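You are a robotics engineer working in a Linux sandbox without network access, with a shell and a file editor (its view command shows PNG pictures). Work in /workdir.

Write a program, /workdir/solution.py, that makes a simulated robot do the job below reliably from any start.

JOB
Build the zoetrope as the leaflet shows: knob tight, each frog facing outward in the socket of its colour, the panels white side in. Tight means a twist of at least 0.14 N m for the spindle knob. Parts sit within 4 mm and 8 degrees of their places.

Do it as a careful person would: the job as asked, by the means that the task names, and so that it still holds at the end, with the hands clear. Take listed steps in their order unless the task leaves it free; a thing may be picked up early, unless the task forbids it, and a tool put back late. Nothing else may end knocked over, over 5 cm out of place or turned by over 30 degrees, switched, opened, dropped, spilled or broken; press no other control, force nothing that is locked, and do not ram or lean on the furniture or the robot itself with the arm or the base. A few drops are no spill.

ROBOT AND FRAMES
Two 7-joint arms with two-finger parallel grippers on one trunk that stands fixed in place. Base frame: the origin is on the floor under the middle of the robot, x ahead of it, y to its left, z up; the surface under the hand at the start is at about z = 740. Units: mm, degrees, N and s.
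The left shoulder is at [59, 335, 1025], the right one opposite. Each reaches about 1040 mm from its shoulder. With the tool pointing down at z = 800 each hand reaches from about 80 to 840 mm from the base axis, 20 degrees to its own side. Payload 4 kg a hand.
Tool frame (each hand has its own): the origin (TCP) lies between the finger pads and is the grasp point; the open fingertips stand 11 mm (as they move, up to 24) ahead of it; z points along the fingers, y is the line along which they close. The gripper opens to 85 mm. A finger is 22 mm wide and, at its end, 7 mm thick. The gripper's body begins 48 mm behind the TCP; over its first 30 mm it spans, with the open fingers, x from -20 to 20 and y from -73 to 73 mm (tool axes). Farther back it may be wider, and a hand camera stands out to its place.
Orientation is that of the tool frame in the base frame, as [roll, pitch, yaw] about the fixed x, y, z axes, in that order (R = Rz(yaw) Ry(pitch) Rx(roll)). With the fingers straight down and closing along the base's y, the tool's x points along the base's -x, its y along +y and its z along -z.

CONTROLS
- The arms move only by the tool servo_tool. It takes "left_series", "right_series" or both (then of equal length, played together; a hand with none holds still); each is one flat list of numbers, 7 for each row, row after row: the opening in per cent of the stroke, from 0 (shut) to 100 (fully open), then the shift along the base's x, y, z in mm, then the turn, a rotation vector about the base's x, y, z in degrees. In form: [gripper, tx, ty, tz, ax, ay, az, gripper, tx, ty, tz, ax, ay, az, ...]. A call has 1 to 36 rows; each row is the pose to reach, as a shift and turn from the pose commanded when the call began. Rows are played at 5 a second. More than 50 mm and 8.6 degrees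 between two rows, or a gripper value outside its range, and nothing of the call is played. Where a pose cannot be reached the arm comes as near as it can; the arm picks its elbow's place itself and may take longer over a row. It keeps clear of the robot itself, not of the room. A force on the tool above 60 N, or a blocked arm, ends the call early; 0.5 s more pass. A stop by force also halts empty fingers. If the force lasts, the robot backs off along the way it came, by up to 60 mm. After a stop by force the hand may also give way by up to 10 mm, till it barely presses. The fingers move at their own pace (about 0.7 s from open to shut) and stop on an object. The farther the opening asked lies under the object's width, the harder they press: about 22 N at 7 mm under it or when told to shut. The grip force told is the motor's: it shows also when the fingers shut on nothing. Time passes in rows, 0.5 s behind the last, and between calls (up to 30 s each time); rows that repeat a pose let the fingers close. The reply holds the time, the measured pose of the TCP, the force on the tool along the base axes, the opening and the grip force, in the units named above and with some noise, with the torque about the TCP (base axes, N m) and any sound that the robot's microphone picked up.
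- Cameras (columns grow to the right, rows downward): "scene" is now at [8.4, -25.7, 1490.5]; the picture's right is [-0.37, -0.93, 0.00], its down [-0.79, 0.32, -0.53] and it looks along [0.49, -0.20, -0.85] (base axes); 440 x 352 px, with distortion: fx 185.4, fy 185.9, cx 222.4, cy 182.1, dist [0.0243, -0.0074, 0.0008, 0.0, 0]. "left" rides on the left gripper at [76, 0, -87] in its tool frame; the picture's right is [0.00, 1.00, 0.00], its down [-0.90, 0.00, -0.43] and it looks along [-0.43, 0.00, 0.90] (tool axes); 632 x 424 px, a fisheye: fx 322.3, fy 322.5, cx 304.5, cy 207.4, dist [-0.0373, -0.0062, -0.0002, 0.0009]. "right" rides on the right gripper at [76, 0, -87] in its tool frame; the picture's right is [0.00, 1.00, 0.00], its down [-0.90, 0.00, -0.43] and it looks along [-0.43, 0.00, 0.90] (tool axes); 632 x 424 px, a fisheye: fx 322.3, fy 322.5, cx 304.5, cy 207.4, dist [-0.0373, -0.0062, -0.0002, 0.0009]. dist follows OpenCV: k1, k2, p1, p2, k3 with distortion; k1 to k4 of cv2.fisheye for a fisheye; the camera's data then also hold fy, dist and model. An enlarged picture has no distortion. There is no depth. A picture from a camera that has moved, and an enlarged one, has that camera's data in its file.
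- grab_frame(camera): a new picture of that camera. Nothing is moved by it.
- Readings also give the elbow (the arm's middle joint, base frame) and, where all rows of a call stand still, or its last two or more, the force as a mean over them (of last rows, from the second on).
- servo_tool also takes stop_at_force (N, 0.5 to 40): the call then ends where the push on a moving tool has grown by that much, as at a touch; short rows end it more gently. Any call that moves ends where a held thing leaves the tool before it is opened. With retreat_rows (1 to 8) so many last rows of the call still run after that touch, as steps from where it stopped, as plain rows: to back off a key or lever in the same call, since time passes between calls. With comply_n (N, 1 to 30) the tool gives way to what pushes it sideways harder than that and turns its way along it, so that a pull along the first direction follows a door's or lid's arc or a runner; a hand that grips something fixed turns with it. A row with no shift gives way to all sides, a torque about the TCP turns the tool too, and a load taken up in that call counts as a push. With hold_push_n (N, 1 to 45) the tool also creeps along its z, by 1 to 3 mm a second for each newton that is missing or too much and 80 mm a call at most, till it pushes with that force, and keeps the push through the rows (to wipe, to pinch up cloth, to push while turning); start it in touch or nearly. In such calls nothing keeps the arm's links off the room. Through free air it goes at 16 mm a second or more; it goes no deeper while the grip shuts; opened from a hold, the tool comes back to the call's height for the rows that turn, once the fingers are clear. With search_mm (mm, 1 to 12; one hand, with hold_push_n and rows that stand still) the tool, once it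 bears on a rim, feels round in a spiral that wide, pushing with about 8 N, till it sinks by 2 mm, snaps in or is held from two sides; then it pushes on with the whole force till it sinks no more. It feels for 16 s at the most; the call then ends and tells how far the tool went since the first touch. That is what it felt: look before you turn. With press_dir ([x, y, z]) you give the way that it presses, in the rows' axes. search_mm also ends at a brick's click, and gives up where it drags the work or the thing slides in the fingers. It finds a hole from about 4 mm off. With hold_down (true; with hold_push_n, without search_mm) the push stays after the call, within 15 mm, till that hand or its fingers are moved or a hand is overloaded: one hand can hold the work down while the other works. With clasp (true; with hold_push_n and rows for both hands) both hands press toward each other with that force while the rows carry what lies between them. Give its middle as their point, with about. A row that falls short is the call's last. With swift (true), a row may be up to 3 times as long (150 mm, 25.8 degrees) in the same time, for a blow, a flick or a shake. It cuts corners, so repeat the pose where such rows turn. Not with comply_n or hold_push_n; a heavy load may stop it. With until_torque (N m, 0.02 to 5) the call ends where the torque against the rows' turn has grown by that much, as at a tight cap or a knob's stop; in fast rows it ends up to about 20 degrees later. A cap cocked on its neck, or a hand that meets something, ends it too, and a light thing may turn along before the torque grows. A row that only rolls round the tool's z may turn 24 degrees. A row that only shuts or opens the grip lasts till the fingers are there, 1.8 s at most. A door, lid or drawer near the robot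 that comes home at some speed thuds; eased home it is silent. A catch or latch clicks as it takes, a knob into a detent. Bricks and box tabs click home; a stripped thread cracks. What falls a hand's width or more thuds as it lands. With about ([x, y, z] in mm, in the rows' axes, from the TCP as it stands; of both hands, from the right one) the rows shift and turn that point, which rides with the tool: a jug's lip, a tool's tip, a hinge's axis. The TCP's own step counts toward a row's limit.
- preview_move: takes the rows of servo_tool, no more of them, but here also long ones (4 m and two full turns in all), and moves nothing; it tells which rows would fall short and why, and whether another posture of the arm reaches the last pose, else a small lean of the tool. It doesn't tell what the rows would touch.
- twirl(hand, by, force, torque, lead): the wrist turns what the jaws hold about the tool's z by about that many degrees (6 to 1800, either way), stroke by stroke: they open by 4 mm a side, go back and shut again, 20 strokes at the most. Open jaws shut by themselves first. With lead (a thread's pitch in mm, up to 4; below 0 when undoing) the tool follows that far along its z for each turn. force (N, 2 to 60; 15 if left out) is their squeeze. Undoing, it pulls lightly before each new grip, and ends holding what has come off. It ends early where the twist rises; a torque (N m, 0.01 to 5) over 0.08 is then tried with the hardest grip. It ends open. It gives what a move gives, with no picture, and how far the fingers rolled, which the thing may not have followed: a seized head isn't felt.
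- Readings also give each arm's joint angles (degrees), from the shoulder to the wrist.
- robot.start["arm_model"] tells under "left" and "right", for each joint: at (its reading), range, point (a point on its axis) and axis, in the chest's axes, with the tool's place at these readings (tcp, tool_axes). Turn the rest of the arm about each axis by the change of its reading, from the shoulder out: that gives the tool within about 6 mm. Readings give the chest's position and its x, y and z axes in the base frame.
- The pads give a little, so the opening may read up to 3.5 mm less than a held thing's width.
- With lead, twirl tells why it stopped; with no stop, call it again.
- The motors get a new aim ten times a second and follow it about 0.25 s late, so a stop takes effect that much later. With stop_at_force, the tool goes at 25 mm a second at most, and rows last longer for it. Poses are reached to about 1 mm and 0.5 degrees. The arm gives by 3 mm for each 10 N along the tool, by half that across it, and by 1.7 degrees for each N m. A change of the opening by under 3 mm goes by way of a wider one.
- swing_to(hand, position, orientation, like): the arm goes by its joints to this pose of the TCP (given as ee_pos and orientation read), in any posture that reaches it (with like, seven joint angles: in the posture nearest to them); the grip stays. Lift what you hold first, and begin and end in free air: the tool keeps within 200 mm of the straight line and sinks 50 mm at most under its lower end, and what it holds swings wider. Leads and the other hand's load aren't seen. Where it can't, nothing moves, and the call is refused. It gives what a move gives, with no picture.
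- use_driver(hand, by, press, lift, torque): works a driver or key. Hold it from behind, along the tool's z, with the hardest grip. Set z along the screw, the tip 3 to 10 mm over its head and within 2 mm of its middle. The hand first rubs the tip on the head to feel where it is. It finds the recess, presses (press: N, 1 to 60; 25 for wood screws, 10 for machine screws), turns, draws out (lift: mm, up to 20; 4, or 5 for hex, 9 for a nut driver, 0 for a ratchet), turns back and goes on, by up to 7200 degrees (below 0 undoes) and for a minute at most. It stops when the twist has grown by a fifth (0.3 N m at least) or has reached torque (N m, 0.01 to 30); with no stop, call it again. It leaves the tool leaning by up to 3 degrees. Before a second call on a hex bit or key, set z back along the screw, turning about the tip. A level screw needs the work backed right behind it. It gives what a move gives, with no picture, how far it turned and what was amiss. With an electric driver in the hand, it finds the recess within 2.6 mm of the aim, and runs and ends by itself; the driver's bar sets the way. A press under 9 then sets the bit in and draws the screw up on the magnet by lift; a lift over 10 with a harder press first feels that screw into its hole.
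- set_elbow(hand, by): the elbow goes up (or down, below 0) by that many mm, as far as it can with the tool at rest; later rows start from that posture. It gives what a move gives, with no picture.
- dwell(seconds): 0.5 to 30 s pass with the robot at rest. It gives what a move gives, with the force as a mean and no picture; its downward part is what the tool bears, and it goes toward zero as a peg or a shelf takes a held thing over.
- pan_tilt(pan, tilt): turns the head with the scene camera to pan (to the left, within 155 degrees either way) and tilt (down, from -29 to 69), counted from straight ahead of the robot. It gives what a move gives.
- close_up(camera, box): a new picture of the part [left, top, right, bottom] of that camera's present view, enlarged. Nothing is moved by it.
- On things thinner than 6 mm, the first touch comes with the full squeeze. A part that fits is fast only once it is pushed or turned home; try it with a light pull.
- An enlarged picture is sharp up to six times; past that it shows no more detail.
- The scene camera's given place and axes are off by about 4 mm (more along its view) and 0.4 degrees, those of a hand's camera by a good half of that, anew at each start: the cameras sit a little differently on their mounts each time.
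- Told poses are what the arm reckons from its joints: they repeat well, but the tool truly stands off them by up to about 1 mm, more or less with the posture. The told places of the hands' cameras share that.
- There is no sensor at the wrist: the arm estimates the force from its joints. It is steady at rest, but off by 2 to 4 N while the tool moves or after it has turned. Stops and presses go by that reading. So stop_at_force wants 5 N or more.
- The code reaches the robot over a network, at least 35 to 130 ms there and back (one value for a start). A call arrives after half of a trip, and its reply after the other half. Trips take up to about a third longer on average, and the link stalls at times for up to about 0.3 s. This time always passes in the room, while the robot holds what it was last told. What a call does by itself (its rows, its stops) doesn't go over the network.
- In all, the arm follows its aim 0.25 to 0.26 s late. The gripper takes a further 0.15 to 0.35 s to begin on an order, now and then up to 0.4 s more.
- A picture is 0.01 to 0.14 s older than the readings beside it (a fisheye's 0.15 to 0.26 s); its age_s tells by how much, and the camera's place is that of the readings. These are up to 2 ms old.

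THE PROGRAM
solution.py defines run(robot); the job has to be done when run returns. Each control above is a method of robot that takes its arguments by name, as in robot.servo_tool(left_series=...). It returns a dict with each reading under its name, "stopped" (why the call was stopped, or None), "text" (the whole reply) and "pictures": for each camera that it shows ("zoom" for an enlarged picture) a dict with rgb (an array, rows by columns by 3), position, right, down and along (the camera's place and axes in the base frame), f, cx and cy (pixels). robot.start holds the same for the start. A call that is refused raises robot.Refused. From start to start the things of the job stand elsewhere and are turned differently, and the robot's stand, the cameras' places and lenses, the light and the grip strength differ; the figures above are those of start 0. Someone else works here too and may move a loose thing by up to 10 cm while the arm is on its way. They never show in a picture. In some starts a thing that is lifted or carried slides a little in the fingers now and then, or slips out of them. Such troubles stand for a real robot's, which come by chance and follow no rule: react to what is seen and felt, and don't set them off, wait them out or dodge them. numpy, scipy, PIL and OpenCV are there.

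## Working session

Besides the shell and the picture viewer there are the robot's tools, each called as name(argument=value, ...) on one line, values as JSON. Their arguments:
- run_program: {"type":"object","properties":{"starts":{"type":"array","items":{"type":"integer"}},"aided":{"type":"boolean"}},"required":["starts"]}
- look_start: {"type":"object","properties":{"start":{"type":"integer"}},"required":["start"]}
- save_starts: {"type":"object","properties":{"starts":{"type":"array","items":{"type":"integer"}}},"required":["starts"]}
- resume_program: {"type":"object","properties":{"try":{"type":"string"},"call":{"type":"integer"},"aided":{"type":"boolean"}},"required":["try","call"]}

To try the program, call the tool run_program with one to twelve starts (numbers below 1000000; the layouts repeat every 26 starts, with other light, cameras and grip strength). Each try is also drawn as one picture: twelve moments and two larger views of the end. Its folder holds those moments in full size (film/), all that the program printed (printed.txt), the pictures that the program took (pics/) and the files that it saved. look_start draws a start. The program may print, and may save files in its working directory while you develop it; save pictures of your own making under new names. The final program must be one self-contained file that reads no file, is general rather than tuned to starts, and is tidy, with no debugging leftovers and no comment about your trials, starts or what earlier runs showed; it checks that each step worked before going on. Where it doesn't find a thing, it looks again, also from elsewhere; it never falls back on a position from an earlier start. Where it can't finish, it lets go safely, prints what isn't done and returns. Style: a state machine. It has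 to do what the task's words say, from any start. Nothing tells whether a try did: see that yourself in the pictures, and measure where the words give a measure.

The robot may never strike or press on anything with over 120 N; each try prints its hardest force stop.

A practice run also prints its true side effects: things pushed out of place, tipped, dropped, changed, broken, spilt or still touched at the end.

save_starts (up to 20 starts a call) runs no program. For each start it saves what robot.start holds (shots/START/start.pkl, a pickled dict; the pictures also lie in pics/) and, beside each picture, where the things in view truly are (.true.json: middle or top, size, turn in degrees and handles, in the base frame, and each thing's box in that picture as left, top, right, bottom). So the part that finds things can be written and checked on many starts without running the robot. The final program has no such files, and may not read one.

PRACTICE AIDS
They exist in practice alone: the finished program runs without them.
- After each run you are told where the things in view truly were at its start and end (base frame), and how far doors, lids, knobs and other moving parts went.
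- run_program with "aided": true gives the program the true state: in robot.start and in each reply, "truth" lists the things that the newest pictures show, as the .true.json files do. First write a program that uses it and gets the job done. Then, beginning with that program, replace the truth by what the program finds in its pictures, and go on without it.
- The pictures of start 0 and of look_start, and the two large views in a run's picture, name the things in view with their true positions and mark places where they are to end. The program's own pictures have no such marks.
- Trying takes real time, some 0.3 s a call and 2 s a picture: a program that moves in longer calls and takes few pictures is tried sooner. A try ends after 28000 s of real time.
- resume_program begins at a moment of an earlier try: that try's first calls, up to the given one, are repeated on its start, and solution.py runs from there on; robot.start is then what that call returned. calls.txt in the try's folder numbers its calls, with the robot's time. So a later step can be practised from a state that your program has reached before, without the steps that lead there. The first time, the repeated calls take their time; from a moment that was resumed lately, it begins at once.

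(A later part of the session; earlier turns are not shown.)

```bash
cd /workdir; cat src/40_vision*
```

```text
# --------------------------------------------------------------------------
# Finding things in pictures
# --------------------------------------------------------------------------

NOTHING = Fit(None, 0.0)


def best_fit(fits):
    return max(fits, key=lambda fit: fit.merit, default=NOTHING)


def distinct(poses, count, distance, angle):
    """The first so many poses that differ from each other by this distance or this angle."""
    chosen = []
    for pose in poses:
        if all(np.greater(pose.gap(other), (distance, angle)).any() for other in chosen):
            chosen.append(pose)
        if len(chosen) == count:
            break
    return chosen


def mount_error(view, tool, width):
    """The hand camera's offset from its told place, from how it sees the open fingers."""
    view.pose = view.told
    edges = np.concatenate([finger_edges(side, width) for side in (-1, 1)])
    tip, inner = tip_ahead(width), width / 2
    outline = np.array([(11, 6.5, -6), (11, 6.5, -10), (9.7, 4.5, -1.65), (9.7, 2, -1.65), (4, 0, 0), (-2, 0, 0),
                        (-11, 0, -8), (-11, 0, -14), (-11, 0, -20)]) + (0, inner, tip)
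    core = np.array([4.0, inner, tip - 18])
    shifts = block(*[np.arange(-7.5, 7.6, 0.75)] * 3)
    brightness = np.log(view.smooth.sum(2) + 30)
    contrast = 0
    for side in (-1, 1):
        at = view.project(tool(outline * (1, side, 1) + shifts[:, None]))
        inward = 2.5 * unit(view.project(tool(core * (1, side, 1) + shifts[:, None])) - at)
        step = view.sample(at - inward, brightness) - view.sample(at + inward, brightness)
        contrast = contrast + np.minimum(abs(step), 0.4).sum(1)
    starts = distinct((tool @ Pose(p=shift) for shift in shifts[np.argsort(-contrast)]), 12, 2.0, 1.0)
    prior = (0.01, 0.01, 0.01, 0.6, 0.6, 0.6)
    seen, share = best_fit(fit_pose([view], lambda *_: edges, start, (1.2, 0.8, 0.6), prior) for start in starts)
    return Fit(view.told.inv() @ tool @ seen.inv() @ view.told, share)


def find_fixture(view, thing, xs, ys, yaws):
    """Where on the table, within these ranges, a thing that stands flat is."""
    pose = hunt(view, thing.lines, np.arange(*xs, 5.0), np.arange(*ys, 5.0), yaws, TABLE)
    return fit_pose([view], thing.edges, pose, (5, 3, 1.5), LEVEL if len(yaws) > 1 else ROUND)


def wood_like(view, sample, others):
    """The mask of pixels whose tint is nearer to that at the sample points than to those at the others."""
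    tint = cv2.GaussianBlur(view.tints, (0, 0), 2.0)
    known = [np.median(view.sample(view.project(points), tint), 0) for points in [sample, *others]] + [(0, 0)]
    return np.argmin([np.linalg.norm(tint - value, axis=2) for value in known], 0) == 0


SOCKET_TOPS = np.array([socket(rectangle(8.3, 8.3, 11, 2, 2)[:, 0]) for socket in Platter.SOCKETS])


def socket_merit(view, pose):
    """How much of the sockets' tops has the right colour, if the platter has this pose."""
    return np.mean([view.sample(at, coloured(view, colour)) * view.shows(at)
                    for colour, at in zip(COLOURS, view.project(pose(SOCKET_TOPS)))])


def find_platter(view, height, near=None):
    """The rough pose of a platter that stands level at this height, from the ring of coloured sockets."""
    masks = [coloured(view, colour) for colour in COLOURS]
    seeds = [] if near is None else [(np.r_[near[:2], height], np.zeros(3))]
    for mask, top in zip(masks, SOCKET_TOPS):
        seeds += [(blob.place, top.mean(0)) for blob in blobs(view, mask, height + top[0, 2], 60)[:8]]
    if not seeds:
        return NOTHING
    places, anchors = np.array(seeds).transpose(1, 0, 2)
    blur = 1.5 * view.scale(places[0])
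    masks = [cv2.GaussianBlur(mask.astype(np.float32), (0, 0), min(blur, 8.0)) for mask in masks]
    best = NOTHING
    for yaw in np.arange(0, 360, 1.5):
        spin = Pose.upright((0, 0, 0), yaw)
        centres = places - spin(anchors)
        merit = np.mean([view.sample(at, mask) * view.shows(at) for mask, at in zip(
            masks, view.project(centres[None, :, None] + spin(SOCKET_TOPS)[:, None]))], (0, 2))
        if merit.max() > best.merit:
            best = Fit(spin.shifted(centres[merit.argmax()]), merit.max())
    return best


class Sighting:
    """A frog in one view: what speaks, pixel by pixel, for its skin and for its eyes.

    lookalikes are convex bodies of the frog's colour, given in the base frame.
    """

    RADIUS, COARSE = 72.0, 0.6

    def __init__(self, view, frog, point, lookalikes):
        self.frog, self.lookalikes = frog, lookalikes
        self.scale = float(np.clip(view.scale(point), 1.5, 4.0))
        self.view = view = view.around(point, self.RADIUS, self.scale)
        shown = view.shows(view.grid, 0)
        self.telling = view.without(lookalikes).blind == 0
        own = cv2.morphologyEx(coloured(view, *frog.tints) * shown, cv2.MORPH_OPEN, disc(1.2 * self.scale))
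        count, labels, _, centres = cv2.connectedComponentsWithStats(cv2.dilate(own, disc(4 * self.scale)))
        off = np.linalg.norm(centres - view.centre, axis=1) / self.scale
        skin = (own * np.where(self.telling, 1.0, 0.3)).astype(np.float32)
        weights = np.bincount(labels.ravel(), skin.ravel(), count) * np.exp(-np.nan_to_num(off / 35) ** 2)
        self.mask = own * (labels == weights.argmax())
        self.skin = skin * self.mask
        self.area = (self.mask * self.telling).sum() / self.scale ** 2
        self.centre = centroid(self.skin)
        self.purity = (self.skin * coloured(view, frog.colour)).sum() / (self.skin.sum() + 1)

        pallor = view.smooth.min(2)
        pale = pallor > 1.25 * cv2.morphologyEx(pallor, cv2.MORPH_OPEN, disc(13 * self.scale)) + 12
        pale &= coloured(view, "plain") > 0
        filled = cv2.morphologyEx(self.mask, cv2.MORPH_CLOSE, disc(3 * self.scale))
        unknown = (pale | (filled > 0) | (coloured(view, *COLOURS) > 0) | (view.smooth.max(2) < 30))
        self.evidence = np.dstack([np.zeros(pale.shape), np.where(self.mask, self.skin, np.where(unknown, -0.2, -1.0)),
                                   np.where(pale, 1.5, np.where(self.mask, -1.0, -0.4))]).astype(np.float32)
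        self.evidence[~shown] = 0

    def sketch_merits(self, turns, places):
        """How well the frog's balls cover the evidence at each of many poses."""
        body, shrink = self.frog.body, self.COARSE / self.scale
        evidence = cv2.resize(self.evidence, None, fx=shrink, fy=shrink, interpolation=cv2.INTER_AREA)
        centres = body[:, :3] @ turns.transpose(0, 2, 1) + places[:, None]
        pixels = np.round(((self.view.project(centres) + 0.5) * shrink - 0.5) * 16).astype(int).tolist()
        radii = np.round((body[:, 3] * self.COARSE - 0.3) * 16).astype(int).tolist()
        orders = np.argsort(-(centres @ self.view.pose.R[:, 2] - 0.5 * body[:, 3]), 1).tolist()
        merits = []
        for at, order in zip(pixels, orders):
            sketch = np.zeros(evidence.shape[:2] + (1,), np.uint8)
            for k in order:
                cv2.circle(sketch, at[k], radii[k], 1 + (k >= len(body) - 2), -1, cv2.LINE_8, 4)
            merits.append(np.take_along_axis(evidence, sketch, 2).sum())
        return np.array(merits) / self.COARSE ** 2 / (self.area + 100)

    def merit(self, pose):
        """How well the frog at this pose covers the evidence; about 1 at best."""
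        frog, view = self.frog, self.view
        image = np.zeros(self.mask.shape + (1,), np.uint8)
        for cloud in frog.skin:
            Outline(cloud, pose, view).fill(image)
        eyes = np.concatenate(frog.eyes)
        for pixel in view.project(pose(eyes[~frog.behind_trunk(eyes, pose.inv()(view.pose.p))])):
            cv2.circle(image, np.round(pixel).astype(int).tolist(), round(0.6 * self.scale), 2, -1)
        to_explain = self.skin[self.telling | (image[..., 0] > 0)].sum() + (image == 2).sum()
        return np.take_along_axis(self.evidence, image, 2).sum() / (to_explain + 1.0) * min(1.0, 0.6 + self.purity)


def refine_frog(sightings, pose, reaches, prior, frame=None):
    """Fits a frog to the outline of its colour, then to the edges in the pictures."""
    frog, lookalikes = sightings[0].frog, sightings[0].lookalikes
    masks, views = zip(*((seen.view.showing(seen.mask), seen.view) for seen in sightings))
    pose, _ = fit_pose(masks, functools.partial(frog.skin_edges, lookalikes=lookalikes), pose, reaches, prior, frame)
    pose, _ = fit_pose(views, functools.partial(frog.edges, lookalikes=lookalikes), pose, (1.5, 0.8), prior, frame)
    return Fit(pose, np.mean([seen.merit(pose) for seen in sightings]))


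STANDING_TURNS = np.array([turn(UP * yaw) for yaw in range(0, 360, 10)])
FALLEN_TURNS = np.array([turn(unit(np.cross(UP, axis)) * angle_between(UP, axis)) @ turn(UP * roll)
                         for axis in globe(130) if axis[2] < 0.85 for roll in range(0, 360, 30)])


def find_frog(sightings, ground=None):
    """The pose of a frog, however it stands or lies. With one sighting only, it is taken to rest on the ground."""
    if min(seen.area for seen in sightings) < 60:
        return NOTHING
    frog = sightings[0].frog
    weights = frog.body[:-2, 3] ** 2
    middle = weights @ frog.body[:-2, :3] / weights.sum()

    def best_of(turns, count, prior):
        if len(sightings) > 1:
            centres = meeting_point([seen.view for seen in sightings], [seen.centre for seen in sightings])
        else:
            heights = ((middle - frog.body[:, :3]) @ turns[:, 2].T + frog.body[:, 3:]).max(0)
            centres = sightings[0].view.on_level(sightings[0].centre, ground + heights)
        places = centres - turns @ middle
        merits = sum(seen.sketch_merits(turns, places) for seen in sightings)
        starts = distinct((Pose(turns[k], places[k]) for k in np.argsort(-merits)), count, np.inf, 38)
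        return best_fit(refine_frog(sightings, pose, (6, 4, 2.5), prior) for pose in starts)

    standing = best_of(STANDING_TURNS, 3, STANDING if len(sightings) > 1 else LEVEL)
    if standing.merit > 0.8:
        return standing
    prior = FREE if len(sightings) > 1 else STIFF
    fallen = best_of(FALLEN_TURNS, 6, prior)
    for angle in (22, 12):
        starts = [fallen.pose.swung(axis * angle, middle) for axis in (EX, -EX, EY, -EY, UP, -UP)]
        fallen = best_fit([fallen] + [refine_frog(sightings, pose, (4, 3, 2), prior) for pose in starts])
    return fallen if fallen.merit > standing.merit + 0.05 else standing


KNOB_TURNS = [turn(EX * 180)] + [turn(UP * yaw) @ turn(EX * tilt) for yaw in range(0, 360, 30) for tilt in (50, 90)]


def knob_likeness(view, knob, pose):
    """Whether a knob at this pose would be of brass, with a dark bore and an even cap; 1 at best."""
    brass = view.sample(view.project(pose(knob.middle + 11 * globe(90))), coloured(view, "brass")).mean()
    above = unit(pose.inv()(view.pose.p))[2]
    inner, outer = (view.sample(view.project(pose(arc(radius, knob.HEIGHT * (above > 0), 24)[:, 0]))).sum(1)
                    for radius in (2.0, 5.8))
    bore = np.percentile(inner, 25) < 0.45 * np.median(outer)
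    return min(1.0, 0.4 + 2 * brass) * (1.0 if abs(above) < 0.5 or bore == (above < 0) else 0.5)


def find_knob(views, knob, point, ground=None):
    """The pose of the knob seen near a point. With one view only, it is taken to rest on the ground."""
    views = [view.around(point, 45, float(np.clip(view.scale(point), 2.0, 4.0))) for view in views]
    rim = arc(15, 0, 40)
    centres = []
    for view in views:
        facing = Pose(view.pose.R, view.pose.p + norm(point - view.pose.p) * view.pose.R[:, 2])
        x, y, z = facing.p
        found = hunt(view, placed(Pose(facing.R), rim), x + np.arange(-25, 25), y + np.arange(-25, 25), [0], z)
        centres.append(view.project(found.p))
    middle = meeting_point(views, centres) if ground is None else views[0].on_level(centres[0], ground + knob.middle[2])

    def fitted(axes, prior):
        start = Pose(axes, middle - axes @ knob.middle)
        pose, share = fit_pose(views, knob.edges, start, (3, 2, 1), prior, tolerance=0.5)
        return Fit(pose, share * np.mean([knob_likeness(view, knob, pose) for view in views]))

    standing = fitted(np.eye(3), (0, 0, 0.1, 30, 30, 30) if ground is None else ROUND)
    if standing.merit > 0.8:
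        return standing
    fallen = best_fit(fitted(axes, (FREE if ground is None else STIFF)[:5] + (30,)) for axes in KNOB_TURNS)
    return fallen if fallen.merit > standing.merit + 0.1 else standing


def face_brightness(views, pose, side):
    """How bright one side of a panel is, in the view that shows it best; None if none shows it."""
    view = max(views, key=lambda view: side * unit(pose.inv()(view.pose.p) - Panel.middle)[0])
    pixels = view.project(pose(block([2 * side], range(-30, 31, 6), range(40, 91, 10))))
    pixels = pixels[view.shows(pixels)]
    if side * unit(pose.inv()(view.pose.p) - Panel.middle)[0] < 0.08 or not len(pixels):
        return None
    return float(np.median(view.sample(pixels).min(1)) / np.percentile(view.smooth.min(2), 80))


def white_side_first(views, pose):
    """The pose of a panel, turned so that its x looks out of the side that is white."""
    front, back = (face_brightness(views, pose, side) for side in (1, -1))
    if (0.6 if front is None else front) >= (0.6 if back is None else back):
        return pose
    return pose @ Pose.upright((0, 0, 0), 180)


def refine_panel(views, panel, pose, reaches, prior=FREE, frame=None):
    """Fits a panel to the edges in the views. Where it is seen edge on, no other edge may cross it."""
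    pose, merit = fit_pose(views, panel.edges, pose, reaches, prior, frame)
    for view in views:
        corners = panel.profile(pose.inv()(view.pose.p))
        if len(corners):
            start, end = view.project(pose(np.maximum(corners[[0, -1]], (-np.inf, -np.inf, panel.sunk(pose)))))
            pixels = np.linspace(start, end, 10 + int(min(norm(end - start), 999)))[4:-4]
            logs = np.log(view.sample(pixels[view.shows(pixels)]) + 25)
            merit -= min(0.3, np.maximum(np.linalg.norm(np.diff(logs, axis=0), axis=1) - 0.1, 0).sum() / 2)
    return Fit(pose, merit)


def quadrangles(view):
    """The corners of the even patches in a view that have about the size and the shape of a panel."""
    logs = np.log(view.smooth.sum(2) + 45)
    steps = cv2.morphologyEx(logs, cv2.MORPH_GRADIENT, disc(3))
    shown, found = view.shows(view.grid), []
    for even in (steps < 0.3, steps < 0.15, logs < np.percentile(logs[shown], 75) - 0.9):
        for place, area, mask in blobs(view, (even & shown).astype(np.uint8), TABLE + 20, 1500, 0):
            hull = cv2.convexHull(cv2.findNonZero(mask))
            corners = cv2.approxPolyDP(hull, 0.035 * cv2.arcLength(hull, True), True)[:, 0]
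            if area < 16000 and len(corners) == 4 and mask.sum() > 0.75 * cv2.contourArea(hull):
                found.append(corners.astype(float))
    return found


def panel_poses(view):
    """The poses at which a panel would look like one of the quadrangles in a view."""
    for corners in quadrangles(view):
        rays = view.rays(corners) @ view.pose.R
        for first in (0, 1):
            _, turns, places, errors = cv2.solvePnPGeneric(
                Panel.CORNERS, np.roll(rays[:, :2] / rays[:, 2:], first, 0), np.eye(3), None, flags=cv2.SOLVEPNP_IPPE)
            for vector, place, error in zip(turns, places, errors):
                if error * norm(place) < 4:
                    yield view.pose @ Pose(cv2.Rodrigues(vector)[0], place[:, 0])


def find_panel(views, panel, pose):
    """A panel near a rough pose. Unless it stands, its z points down, so that its upper end is the one to take."""
    views = [view.around(pose(panel.middle), 100, min(3.0, view.scale(pose(panel.middle)))) for view in views]
    pose = white_side_first(views, pose)
    if (pose.R[2, 2] > 0) != (abs(pose.R[2, 2]) > 0.9):
        pose = pose.swung(180 * EX, panel.middle)
    return refine_panel(views, panel, pose, (6, 4, 2, 1))


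Doubt = namedtuple("Doubt", "prior starts margin")


def doubt(prior, x=(0,), y=(0,), z=(0,), pitch=(0,), margin=0.03):
    """How a part may be off its expected pose.

    prior tells how firmly it is held there. It is fitted from each offset in
    turn, and a farther one must be better by the margin.
    """
    starts = np.array(list(itertools.product(x, y, z, [0], pitch, [0])), float)
    return Doubt(prior, sorted(starts, key=norm), margin)


# In the axes of a tool that points down.
IN_HAND = doubt((2.5, 1.5, 0.4, 1.0, 0.3, 1.0), z=(0, 5, -5, 10, 15), pitch=range(-9, 10, 3))
TWISTED = doubt((0.5, 1.5, 0.4, 1.0, 0.1, 1.0), z=(0, 7, -7), pitch=range(-48, 49, 8))
AT_REST = doubt((0.1, 0.1, 4.0, 2.0, 2.0, 0.3), x=(0, -2.5, 2.5), y=(0, -2.5, 2.5))
SEATED = doubt((1.5, 1.5, 0.3, 0.5, 0.5, 0.1), z=(0, -5, -10, -15), margin=0.12)
MEASURED = doubt((1.5, 1.5, 1.5, 2.0, 2.0, 0.5))
OFFERED = doubt((0.3, 0.3, 0.3, 0.1, 0.1, 0.1), x=(0, -4, 4), y=(0, -4, 4))


def refit(refine, pose, frame, how):
    """The best that refine makes of a pose from the offsets of a doubt, in this frame; nearer ones are preferred."""
    best = Fit(pose, 0.0)
    for start in how.starts:
        there = frame.nudged(start)
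        fit = refine(there @ frame.inv() @ pose, prior=how.prior, frame=there)
        best = fit if fit.merit > best.merit + how.margin else best
        if best.merit > 0.92:
            break
    return best
```

```bash
cd /workdir; cat src/45_scene* src/50_plan*
```

```text
# --------------------------------------------------------------------------
# What is known of the table
# --------------------------------------------------------------------------

class Scene:
    """All things on the table, with the poses at which they were last seen."""

    def __init__(self):
        self.foot, self.rack, self.leaflet, self.board = Foot(), Rack(), Leaflet(), Board()
        self.platter, self.knob = Platter(), Knob()
        self.frogs = [Frog(station) for station in range(8)]
        self.panels = [Panel(number) for number in range(8)]
        self.stages = [[self.platter], [self.knob], self.frogs, self.panels]
        self.parts = sum(self.stages, [])
        self.things = [self.foot, self.rack, self.leaflet, self.board] + self.parts

    def solids(self, *left_out):
        return np.concatenate([solid((100, 1500), (-1500, 1500), (TABLE - 100, TABLE))] + [
            moved(thing.pose, thing.solids) for thing in self.things if thing.pose and thing not in left_out])

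    def ground(self, point, *left_out):
        """The height of the table, the board or the platter under a point."""
        heights = [TABLE]
        for thing, top in ((self.rack, BOARD), (self.board, BOARD), (self.platter, Platter.FLOOR)):
            if thing.pose and thing not in left_out:
                inside = distances(thing.solids[:1], thing.pose.inv()([point]) * (1, 1, 0) + UP)[0, 0] < 0
                heights += [thing.pose.p[2] + top] * int(inside)
        return max(heights)

    def on_table(self, point):
        x, y, _ = self.rack.pose.inv()(point)
        return -240 < x < 450 and -1150 < y < 230

    def work_area(self):
        """Spots on the table from the rack to the platter's board."""
        spots = self.rack.pose(block(range(-120, 160, 20), range(-900, -60, 20), [0]))
        return spots[spots[:, 1] > self.board.pose.p[1] - 60]

    def small_loose_parts(self):
        return [part for part in self.frogs + [self.knob] if not part.fitted]

    # Seats.

    def stations(self, part):
        """The places on the platter at which a part may go."""
        if isinstance(part, Panel):
            return sorted(set(range(8)) - {panel.station for panel in self.panels if panel.fitted})
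        return [part.station]

    def seat(self, part, station):
        """The pose of a part when it is home. The round parts keep their turn."""
        if part is self.platter:
            return Pose.upright(self.foot.pose(UP * Foot.COLLAR), part.pose.yaw)
        if part is self.knob:
            return Pose.upright(self.platter.pose(UP * (Platter.HUB + 1)), part.pose.yaw)
        return self.platter.pose @ (Platter.SLOTS if isinstance(part, Panel) else Platter.SOCKETS)[station]

    def is_home(self, part, station):
        seat = self.seat(part, station)
        off = part.place - seat(part.middle)
        return norm(off * (1, 1, 0.85 if off[2] > 0 else 0.3)) < 3.3 and part.pose.gap(seat)[1] < 7

    def near_platter(self, part):
        return self.platter.fitted and norm((part.place - self.platter.place)[:2]) < Platter.RADIUS + 10

    def on_spindle(self, part):
        return norm((part.pose.p - self.foot.pose.p)[:2]) < 4 and part.pose.tilt < 10

    def place_platter(self, pose):
        """Takes note of the platter's pose on the spindle, and so of the foot's and of all that is built in."""
        self.platter.pose = pose
        self.foot.pose = Pose(p=pose.p - UP * Foot.COLLAR)
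        for part in self.parts[1:]:
            if part.fitted:
                part.pose = self.seat(part, part.station)

    # Seeing.

    @staticmethod
    def spot_fixture(view, thing, xs, ys, yaws):
        pose, merit = find_fixture(view, thing, xs, ys, yaws)
        if merit < 0.25:
            raise Setback(f"the {thing.name} was not found")
        thing.pose = pose

    def fill_rack(self):
        for panel, slot in zip(self.panels, Rack.SLOTS):
            panel.pose = panel.rack_pose = self.rack.pose @ slot

    def spot_board(self, view):
        """The platter's board is of the same wood as the rack's."""
        wood = wood_like(view, self.rack.pose(block(range(-140, 141, 10), (-140, -205), [BOARD])),
                         [self.foot.pose(arc(130, 0, 60)[:, 0])])
        view = copy.copy(view)
        view.blind = 1 - cv2.dilate(cv2.morphologyEx(wood.astype(np.uint8), cv2.MORPH_OPEN, disc(15)), disc(15))
        x, y, _ = self.platter.pose.p
        self.board.pose, _ = find_fixture(view, self.board, (x - 160, x + 160), (y - 150, y + 150), range(-10, 11, 2))

    def lookalikes(self, part):
        """The convex bodies, in the base frame, that have the colour of a frog or of the knob."""
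        known = [(self.platter, socket(Platter.SOCKET))
                 for socket, colour in zip(Platter.SOCKETS, COLOURS) if colour in part.tints]
        if "brass" in part.tints:
            known += [(self.foot, Foot.COLLAR_CLOUD)] * (not self.platter.fitted)
            for other in (self.knob, self.frogs[COLOURS.index("yellow")]):
                if other is not part and other.merit > other.sure:
                    known += [(other, cloud) for cloud in other.clouds]
        return [thing.pose(cloud) for thing, cloud in known if thing.pose]

    def sightings(self, views, frog, point):
        return [Sighting(view, frog, point, self.lookalikes(frog)) for view in views]

    def unobstructed(self, views, part, pose):
        """The views, blind where a panel or a part that is built in stands before a part at this pose."""
        others = [other for other in self.parts[1:]
                  if other is not part and other.pose and (other.fitted or isinstance(other, Panel))]
        spots, clear = pose(part.body[::1 + len(part.body) // 20, :3]), []
        for view in views:
            sight = np.concatenate([spots + far * unit(view.pose.p - spots) for far in range(12, 200, 4)])
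            clear.append(view.without([other.pose(cloud) for other in others for cloud in other.clouds
                                       if distances(moved(other.pose, other.solids[:2]), sight).min() < 3]))
        return clear

    def patches(self, view, part):
        """Places in a view that have the colour of a frog or the knob and are nothing else that is known."""
        blind = view.without(self.lookalikes(part) + [self.leaflet.pose(Leaflet.CLOUD)]).blind
        return [blob.place for blob in blobs(view, coloured(view, *part.tints) * (1 - blind), TABLE + 28, 60, 4.0)
                if blob.area < 2500 and self.on_table(blob.place)]

    def stray_panel(self, views, panel):
        """Looks in these views for a panel that is none of the other panels."""
        def is_new(pose):
            place = pose(panel.middle)
            return self.on_table(place) and TABLE - 40 < place[2] < TABLE + 170 and all(
                abs(other.pose.inv()(place) - other.middle) @ (3, 1, 1) > 45
                for other in self.panels if other.pose and other is not panel)

        views = [view.without([self.leaflet.pose(Leaflet.CLOUD)]) for view in views]
        starts = distinct((pose for view in views for pose in panel_poses(view) if is_new(pose)), 30, 3, 5)
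        return best_fit(fit for fit in (find_panel(views, panel, pose) for pose in starts) if is_new(fit.pose))

    def spot(self, view, part, within=np.inf):
        """Looks for a part in a view: for a frog or the knob, within so much of where it was seen."""
        if part is self.platter:
            rough = find_platter(view, TABLE + BOARD)
            return rough if rough.merit > 0.35 else NOTHING
        if isinstance(part, Panel):
            return self.stray_panel([view], part)
        places = [place for place in self.patches(view, part) if not part.pose or norm(place - part.place) < within]
        return best_fit(self.weighed(part, find_knob([view], part, place, self.ground(place)) if part is self.knob
                                     else find_frog(self.sightings([view], part, place), self.ground(place)))
                        for place in places[:4])

    @staticmethod
    def weighed(part, fit):
        """A fit with less merit for each time that the part was looked for there in vain."""
        misses = sum(norm((fit.pose(part.middle) - place)[:2]) < 35 for place in part.misses if fit.pose)
        return fit._replace(merit=fit.merit - 0.1 * misses)

    def foot_has_moved(self, view):
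        """Whether a view shows the foot at another place; takes note of it."""
        x, y, _ = self.foot.pose.p
        pose, merit = find_fixture(view, self.foot, (x - 120, x + 120), (y - 120, y + 120), [0])
        collar = view.project(pose(arc(15, Foot.COLLAR, 20)[:, 0]))
        brass = np.mean(view.sample(collar, coloured(view, *Knob.tints)) * view.shows(collar))
        has_moved = merit > 0.35 and brass > 0.6 and pose.gap(self.foot.pose)[0] > 8
        if has_moved:
            self.foot.pose = pose
        return has_moved

    def refresh(self, view, *left_out):
        """Takes note of the foot, the loose frogs and the knob, if a view shows them clearly."""
        if not self.platter.fitted:
            self.foot_has_moved(view)
        for part in self.small_loose_parts():
            known = part.pose and part.merit > part.sure
            pose, merit = NOTHING if part in left_out else self.spot(view, part, 140 if known else np.inf)
            if merit > part.sure and view.shows(view.project(pose(part.body[:, :3]))).all():
                if not known or merit > part.merit - 0.08 or norm(pose(part.middle) - part.place) > 30:
                    part.pose, part.merit = pose, merit

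    def remeasure(self, views, part, pose, axes, how):
        """Measures a part that is near a pose; how tells in what ways it may be off, along and about these axes."""
        views = self.unobstructed(views, part, pose)
        if isinstance(part, Frog):
            refine = functools.partial(refine_frog, self.sightings(views, part, pose(part.middle)), reaches=(5, 3, 2))
        elif isinstance(part, Panel):
            refine = functools.partial(refine_panel, views, part, reaches=(3, 1.5, 0.8))
        else:
            refine = functools.partial(fit_pose, views, part.edges, reaches=(3, 1.5, 0.8))
        return refit(refine, pose, Pose(axes, pose(part.handle)), how)

    def measure(self, views, part):
        """The pose of a loose part from two views of the place where it was spotted."""
        clear = self.unobstructed(views, part, part.pose)
        if isinstance(part, Frog):
            fit = find_frog(self.sightings(clear, part, part.pose(part.middle * 0.8)))
        elif part is self.knob:
            fit = find_knob(clear, part, part.place)
        elif part is self.platter:
            starts = [find_platter(views[0], TABLE + height).pose for height in (0, BOARD, 22, Foot.COLLAR)]
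            fit = best_fit(fit_pose(views, part.edges, start, (5, 3, 1.5, 0.8)) for start in starts if start)
        else:
            fit = self.remeasure(views, part, white_side_first(views, part.pose), np.eye(3), OFFERED)
            if fit.merit < 0.7 or fit.pose.tilt > 5:
                fit = best_fit([fit, self.stray_panel(views, part)])
        return self.grounded(views, part, *fit) if fit.pose else fit

    def grounded(self, views, part, pose, merit):
        """Shifts a pose that is about on the ground along the line of sight onto it, and doubts one in mid-air."""
        sight = pose(part.middle) - np.mean([view.pose.p for view in views], 0)
        drop = self.ground(pose(part.middle), part) - part.lowest(pose)
        if -4.5 < drop < 6:
            return Fit(pose.shifted(sight * drop / sight[2]), merit)
        return Fit(pose, merit * (1.0 if clearance(self.solids(part), part.body, pose) < 12 else 0.75))

    def check_seat(self, views, part, station):
        """Looks whether a part is home at a station, and takes note of it."""
        seat = self.seat(part, station)
        start = white_side_first(views, seat) if isinstance(part, Panel) else seat
        pose, merit = self.remeasure(views, part, start, fingers_down(0), SEATED)
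        part.station, part.fitted = station, False
        if merit > 0.75 * part.sure:
            part.pose = pose
            part.fitted = self.is_home(part, station)
        return part.fitted

    def measure_platter(self, views, screens):
        """Finds how the platter now stands on the spindle; screens are convex bodies in front of it."""
        platter = self.platter
        built = [part.pose(cloud) for part in self.parts[1:] if part.fitted for cloud in part.clouds]
        clear = [view.without(screens + built) for view in views]
        (x, y, z), yaw = platter.pose.p, platter.pose.yaw

        def from_start(pose):
            return fit_pose(clear, platter.edges, Pose.upright(pose.p, pose.yaw), (3, 1.5, 0.8), (0, 0, 1, 30, 30, 0))

        fit = from_start(platter.pose)
        if fit.merit < 0.65:
            near = np.arange(-9, 10, 3.0)
            starts = [hunt(clear[0], platter.lines[::2], x + near, y + near, yaw + np.arange(-22, 23, 1.5), z),
                      find_platter(views[0], z, platter.pose.p).pose]
            fit = best_fit([fit] + [from_start(start) for start in starts if start])
        if fit.merit < 0.8 * platter.sure:
            raise Setback("the platter was not seen on the spindle")
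        self.place_platter(max((fit.pose @ station for station in STATIONS), key=lambda pose: (
            np.mean([socket_merit(view, pose) for view in views]) + 0.08 * (abs(wrap(pose.yaw - yaw)) < 22.5))))
# --------------------------------------------------------------------------
# Planning: which arm, which grasp, which way
# --------------------------------------------------------------------------

CRUISE = 850.0      # The hand and its load cross the table above this height.
STANDOFF = 50.0     # A grasp is looked at once more from so far back.
PLAY = 9.0          # The fingers open by so much to let go.


class Way(Enum):
    """What follows when a part has been taken."""

    DIRECT = auto()     # It goes to its seat.
    HANDED = auto()     # The other hand takes it over.
    ASIDE = auto()      # It is put down at a better place.


Plan = namedtuple("Plan", "cost arm grasp way station spin", defaults=(Way.DIRECT, None, 0.0))


def raised(tool, body, height):
    """A tool pose lifted until a body of balls in its frame is above this height."""
    return tool.shifted(UP * max(0.0, height - (tool(body[:, :3])[:, 2] - body[:, 3]).min()))


def laden(opening, part, held):
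    """The balls of a gripper and of the part that it holds at this pose in the tool frame."""
    return np.r_[gripper_body(round(opening)), np.c_[held(part.body[:, :3]), part.body[:, 3]]]


def tightness(gap, room):
    """The cost of a pose that leaves this gap to other things and this room to the arm's limits."""
    return np.inf if gap < 1.0 or room < 0 else max(0.0, 8 - gap) + max(0.0, 10 - room) / 3


def cheapest(plans, count):
    return sorted((plan for plan in plans if plan[0] < np.inf), key=lambda plan: plan[0])[:count]


class Planner:
    def __init__(self, rig, scene):
        self.rig, self.scene = rig, scene

    def route(self, arm, goal, part=None, held=None):
        """Rows that take an arm up, across and down to a pose, clear of everything; None if there is no way."""
        other, start = self.rig.other(arm), arm.pose
        solids = np.r_[self.scene.solids(part), moved(other.pose, gripper_solids(other.width))]
        body = laden(arm.width, part, held) if part else gripper_body(round(max(arm.width, arm.opening)))
        for height, detour in itertools.product(CRUISE + np.array([0, 25, 50, 85, 130, 180]), (0, -130, 130)):
            first, last = raised(start, body, height), raised(goal, body, height)
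            across = arm.leg(first, last, PACE / (1 + abs(detour) / 130), arm.joints[6])
            bulge = np.sin(np.pi * eased(len(across))) * detour * min(1.0, len(across) / 18)
            across = [pose.shifted(EX * by) for pose, by in zip(across, bulge)]
            checked = [first, last] + across[::2]
            if arm.room(*checked, winding=False) > -1 and all(clearance(solids, body, at, 15) > 14 for at in checked):
                up, down = arm.leg(start, first, PACE / 2), arm.leg(last, goal, PACE / 2)
                return up * int(start.gap(first)[0] > 0) + across + down * int(last.gap(goal)[0] > 0)
        return None

    def viewpoints(self, arm, thing, point, distance, baseline=None):
        """Pairs of tool poses, best first, that show a point from two sides."""
        solids, screens, found = self.scene.solids(), self.scene.solids(thing), []
        for yaw, (pitch, aside), farther in itertools.product(
                arm.pose.yaw + np.arange(0, 360, 30), ((0, 0), (0, 14), (-15, 0), (-30, 10)), (0, 50)):
            axes = fingers_down(yaw, pitch)
            middle = Pose(axes, point - axes @ (LENS + (distance + farther) * turn(-EY * aside) @ UP))
            pair = [middle.shifted(side * (axes[:, 1] if baseline is None else baseline)) for side in (-42, 42)]
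            room = arm.room(*pair)
            if room > 0:
                gap = min(clearance(solids, gripper_body(STROKE), pose) for pose in pair)
                sight = np.concatenate([np.linspace(point, pose(LENS), 14)[2:] for pose in pair])
                hidden = max(0.0, 22 - distances(screens, sight).min())
                cost = arm.pose.gap(middle)[1] / 40 + (aside - 2 * pitch + farther / 2) / 10 + hidden / 2
                found.append((tightness(gap - 16, room) + cost, sorted(pair, key=lambda pose: arm.pose.gap(pose)[0])))
        return [pair for _, pair in cheapest(found, 12)]

    def picks(self, part, grasps, count=12, more_solids=None):
        """The best ways to take a part where it is."""
        solids = self.scene.solids(part) if more_solids is None else np.r_[self.scene.solids(part), more_solids]
        covered = clearance(solids, part.body, part.pose.shifted(UP * 20), 1) < 0
        steep = [(grasp.cost + (180 - tool.tilt) / 15 + 10 * covered, grasp, tool) for grasp in grasps
                 for tool in [part.pose @ grasp.tool] if tool.R[2, 2] < -0.75]
        found = []
        for cost, grasp, tool in cheapest(steep, 600):
            if len(found) >= count and cost > found[-1].cost - 4:
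                break
            gap = clearance(solids, gripper_body(grasp.opening), tool, 8)
            if gap > 1:
                gap = min([gap, clearance(solids, gripper_body(grasp.width), tool, 8)] + [
                    clearance(solids, gripper_body(grasp.opening), backed(tool, by), 8) for by in (20, STANDOFF)])
                sight = np.linspace(part.place, backed(tool, STANDOFF)(LENS), 30)[5:]
                cost += max(0.0, 12 - distances(solids, sight).min()) / 2
                lifted = raised(tool, laden(grasp.width, part, grasp.tool.inv()), CRUISE + 25)
                stops = tool, backed(tool, STANDOFF), lifted
                found = cheapest(found + [Plan(cost + 2 * arm.parked + tightness(gap, arm.room(*stops)), arm, grasp)
                                          for arm in self.rig.arms.values() if arm not in part.barred], count)
        return found

    def seatings(self, part, picks, spin, daring):
        """The ways on from these picks into a seat, if the platter is first spun by this angle."""
        scene, found = self.scene, []
        axis = Pose(p=scene.foot.pose.p)
        spun = axis @ Pose(turn(UP * spin)) @ axis.inv()
        built = [thing for thing in scene.parts if thing.fitted]
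        solids = np.concatenate([scene.solids(part, *built)] + [moved(spun @ it.pose, it.solids) for it in built])
        for pick, station in itertools.product(picks, scene.stations(part)):
            tool = spun @ self.seat_for(pick.arm, part, station, pick.grasp.tool) @ pick.grasp.tool
            height = CRUISE + (50 if isinstance(part, Panel) else 25)
            room = pick.arm.room(tool, raised(tool, laden(pick.grasp.width, part, pick.grasp.tool.inv()), height))
            if room + daring > 0:
                gap = clearance(solids, gripper_body(pick.grasp.width + PLAY), tool, 8)
                found.append(pick._replace(cost=pick.cost + tightness(gap + daring, room + daring),
                                           station=station, spin=spin))
        return cheapest(found, 99)

    def seat_for(self, arm, part, station, tool):
        """A part's seat; for a round part, turned so that the arm's last joint is far from its limits."""
        seat = self.scene.seat(part, station)
        if station is None:
            wrist = arm.posture(seat @ tool)[0][6]
            seat = seat @ Pose(turn(UP * arm.sign * (wrist - np.clip(wrist, -90, 90))))
        return seat

    def with_spin(self, part, picks, daring=0.0):
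        """The ways into a seat, after the least spin that brings many seats into reach, if one is needed.

        daring is how much of the margins of reach and clearance may be used up.
        """
        def rank(plans):
            spin = plans[0].spin
            return plans[0].cost - 2 * len({plan.station for plan in plans}) + abs(spin) / 60 + (spin > 0)

        plans = self.seatings(part, picks, 0.0, daring)
        if not picks or self.scene.stations(part) == [None] or (plans and plans[0].cost < picks[0].cost + 14):
            return plans
        options = [self.seatings(part, picks, spin, daring) for spin in np.arange(-180, 180, 22.5) if spin]
        spun = min(filter(None, options), key=rank, default=[])
        return cheapest(plans + [plan._replace(cost=plan.cost + 8) for plan in spun], 99)

    def plans(self, part, aside):
        """The ways, best first, to take a part and build it in, or only to put it aside."""
        def then(way, cost, picks):
            return [pick._replace(cost=pick.cost + cost, way=way) for pick in picks]

        picks = self.picks(part, part.grasps(), 24)
        direct = [] if aside else self.with_spin(part, picks, -0.5)
        if direct or (picks and not isinstance(part, Panel)):
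            return direct or then(Way.ASIDE, 30, picks)
        return (then(Way.ASIDE if aside else Way.HANDED, 30, self.picks(part, part.spare_grasps()))
                or then(Way.ASIDE, 40, self.picks(part, part.rough_grasps())))

    def hub_turns(self, arm, spin):
        """Tool poses at which an arm can take the platter's hub and spin it, best first."""
        platter, found = self.scene.platter, []
        solids = self.scene.solids(platter, self.scene.knob)
        for yaw in np.arange(0, 360, 11.25):
            tool = platter.pose @ Pose(turn(UP * yaw)) @ Platter.HUB_GRASP.tool
            wrist = arm.posture(tool)[0][6]
            room = min(arm.room(tool, tool.shifted(UP * 100)), (168 - abs(wrist - arm.sign * spin)) / 2)
            gap = clearance(solids, gripper_body(Platter.HUB_GRASP.opening), tool, 8)
            found.append((tightness(gap, room) + abs(wrist - arm.joints[6]) / 90, tool))
        return [tool for _, tool in cheapest(found, 6)]

    @staticmethod
    def takeovers(giver, part, held):
        """The grasps, each with its cost, that keep clear of the hand that holds a part."""
        fingers = moved(held.inv(), gripper_solids(giver.width + PLAY))
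        return cheapest([(grasp.cost + tightness(clearance(fingers, gripper_body(grasp.opening), grasp.tool) + 1, 10),
                          grasp) for grasp in part.grasps()], 12)

    def meetings(self, giver, part, held):
        """Poses of a part, best first, at which the other hand can take it over, each with that hand's grasp."""
        taker, solids = self.rig.other(giver), self.scene.solids(part)
        grasps, found = self.takeovers(giver, part, held), []
        for rise, slant, roll, x, y in itertools.product((45, 20, 0, 65), (0, 25, -25), range(0, 360, 20),
                                                         (400, 470), (0, 90, -90)):
            axes = turn(UP * taker.sign * (90 + slant)) @ turn(EY * (90 - rise)) @ turn(UP * roll)
            pose = Pose(axes, (x, y, 980))
            give = pose @ held.inv()
            if give.R[2, 2] < 0.1 and give.R[1, 2] * taker.sign > 0.3:
                room = giver.room(give, backed(give, 2 * STANDOFF))
                for cost, grasp in grasps if room > 3 else ():
                    take = pose @ grasp.tool
                    both = min(room, taker.room(take, backed(take, 2 * STANDOFF)))
                    over_drum = norm((pose.p - self.scene.foot.pose.p)[:2]) < 220
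                    found.append((cost + tightness(8, both / 2 - 2) + 3 * over_drum + abs(slant) / 25
                                  + giver.pose.gap(give)[1] / 90, pose, grasp))
        return [(pose, grasp) for _, pose, grasp in cheapest(found, 30)
                if all(clearance(solids, gripper_body(STROKE), pose @ tool) > 25 for tool in (held.inv(), grasp.tool))]

    def in_the_way(self, part):
        """Whether a loose part would be under the platter, or too near it to be taken, once that is on."""
        drum = moved(self.scene.foot.pose, post(Platter.RADIUS + 4, 0, Foot.COLLAR + Platter.RIM))
        gap = clearance(drum, part.body, part.pose, 60)
        if gap > 50 or gap < 3:
            return gap < 3
        grasps = part.grasps() if part.pose.tilt < 20 else part.spare_grasps()
        return not self.picks(part, grasps, 1, drum)

    def free_spots(self, arm, part, held):
        """Poses, best first, at which a held part can be put down as it is turned now, in reach of both arms."""
        scene, found = self.scene, []
        if isinstance(part, Panel):
            return [part.rack_pose]
        solids = scene.solids(part)
        for spot in scene.work_area():
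            under = {scene.ground(at, part) for at in spot + arc(0.6 * part.size, 0, 8)[:, 0]}
            if len(under) == 1 and norm(spot - scene.foot.pose.p) > Platter.RADIUS + 30 + part.size:
                pose = part.pose.shifted((spot - part.place) * (1, 1, 0) + UP * (max(under) - part.lowest(part.pose)))
                tool = pose @ held.inv()
                stops = tool, tool.shifted(UP * 130)
                gap = min(clearance(solids, laden(arm.width + 20, part, held), tool.shifted(UP * 30)) - 21,
                          clearance(solids[solids[:, 11] > max(under)], part.body, pose) - 12)
                other = min(6.0, tightness(8, self.rig.other(arm).room(*stops, winding=False)))
                found.append((tightness(gap, arm.room(*stops)) + other + norm(spot - part.place) / 60, pose))
        return [pose for _, pose in cheapest(found, 6)]
```

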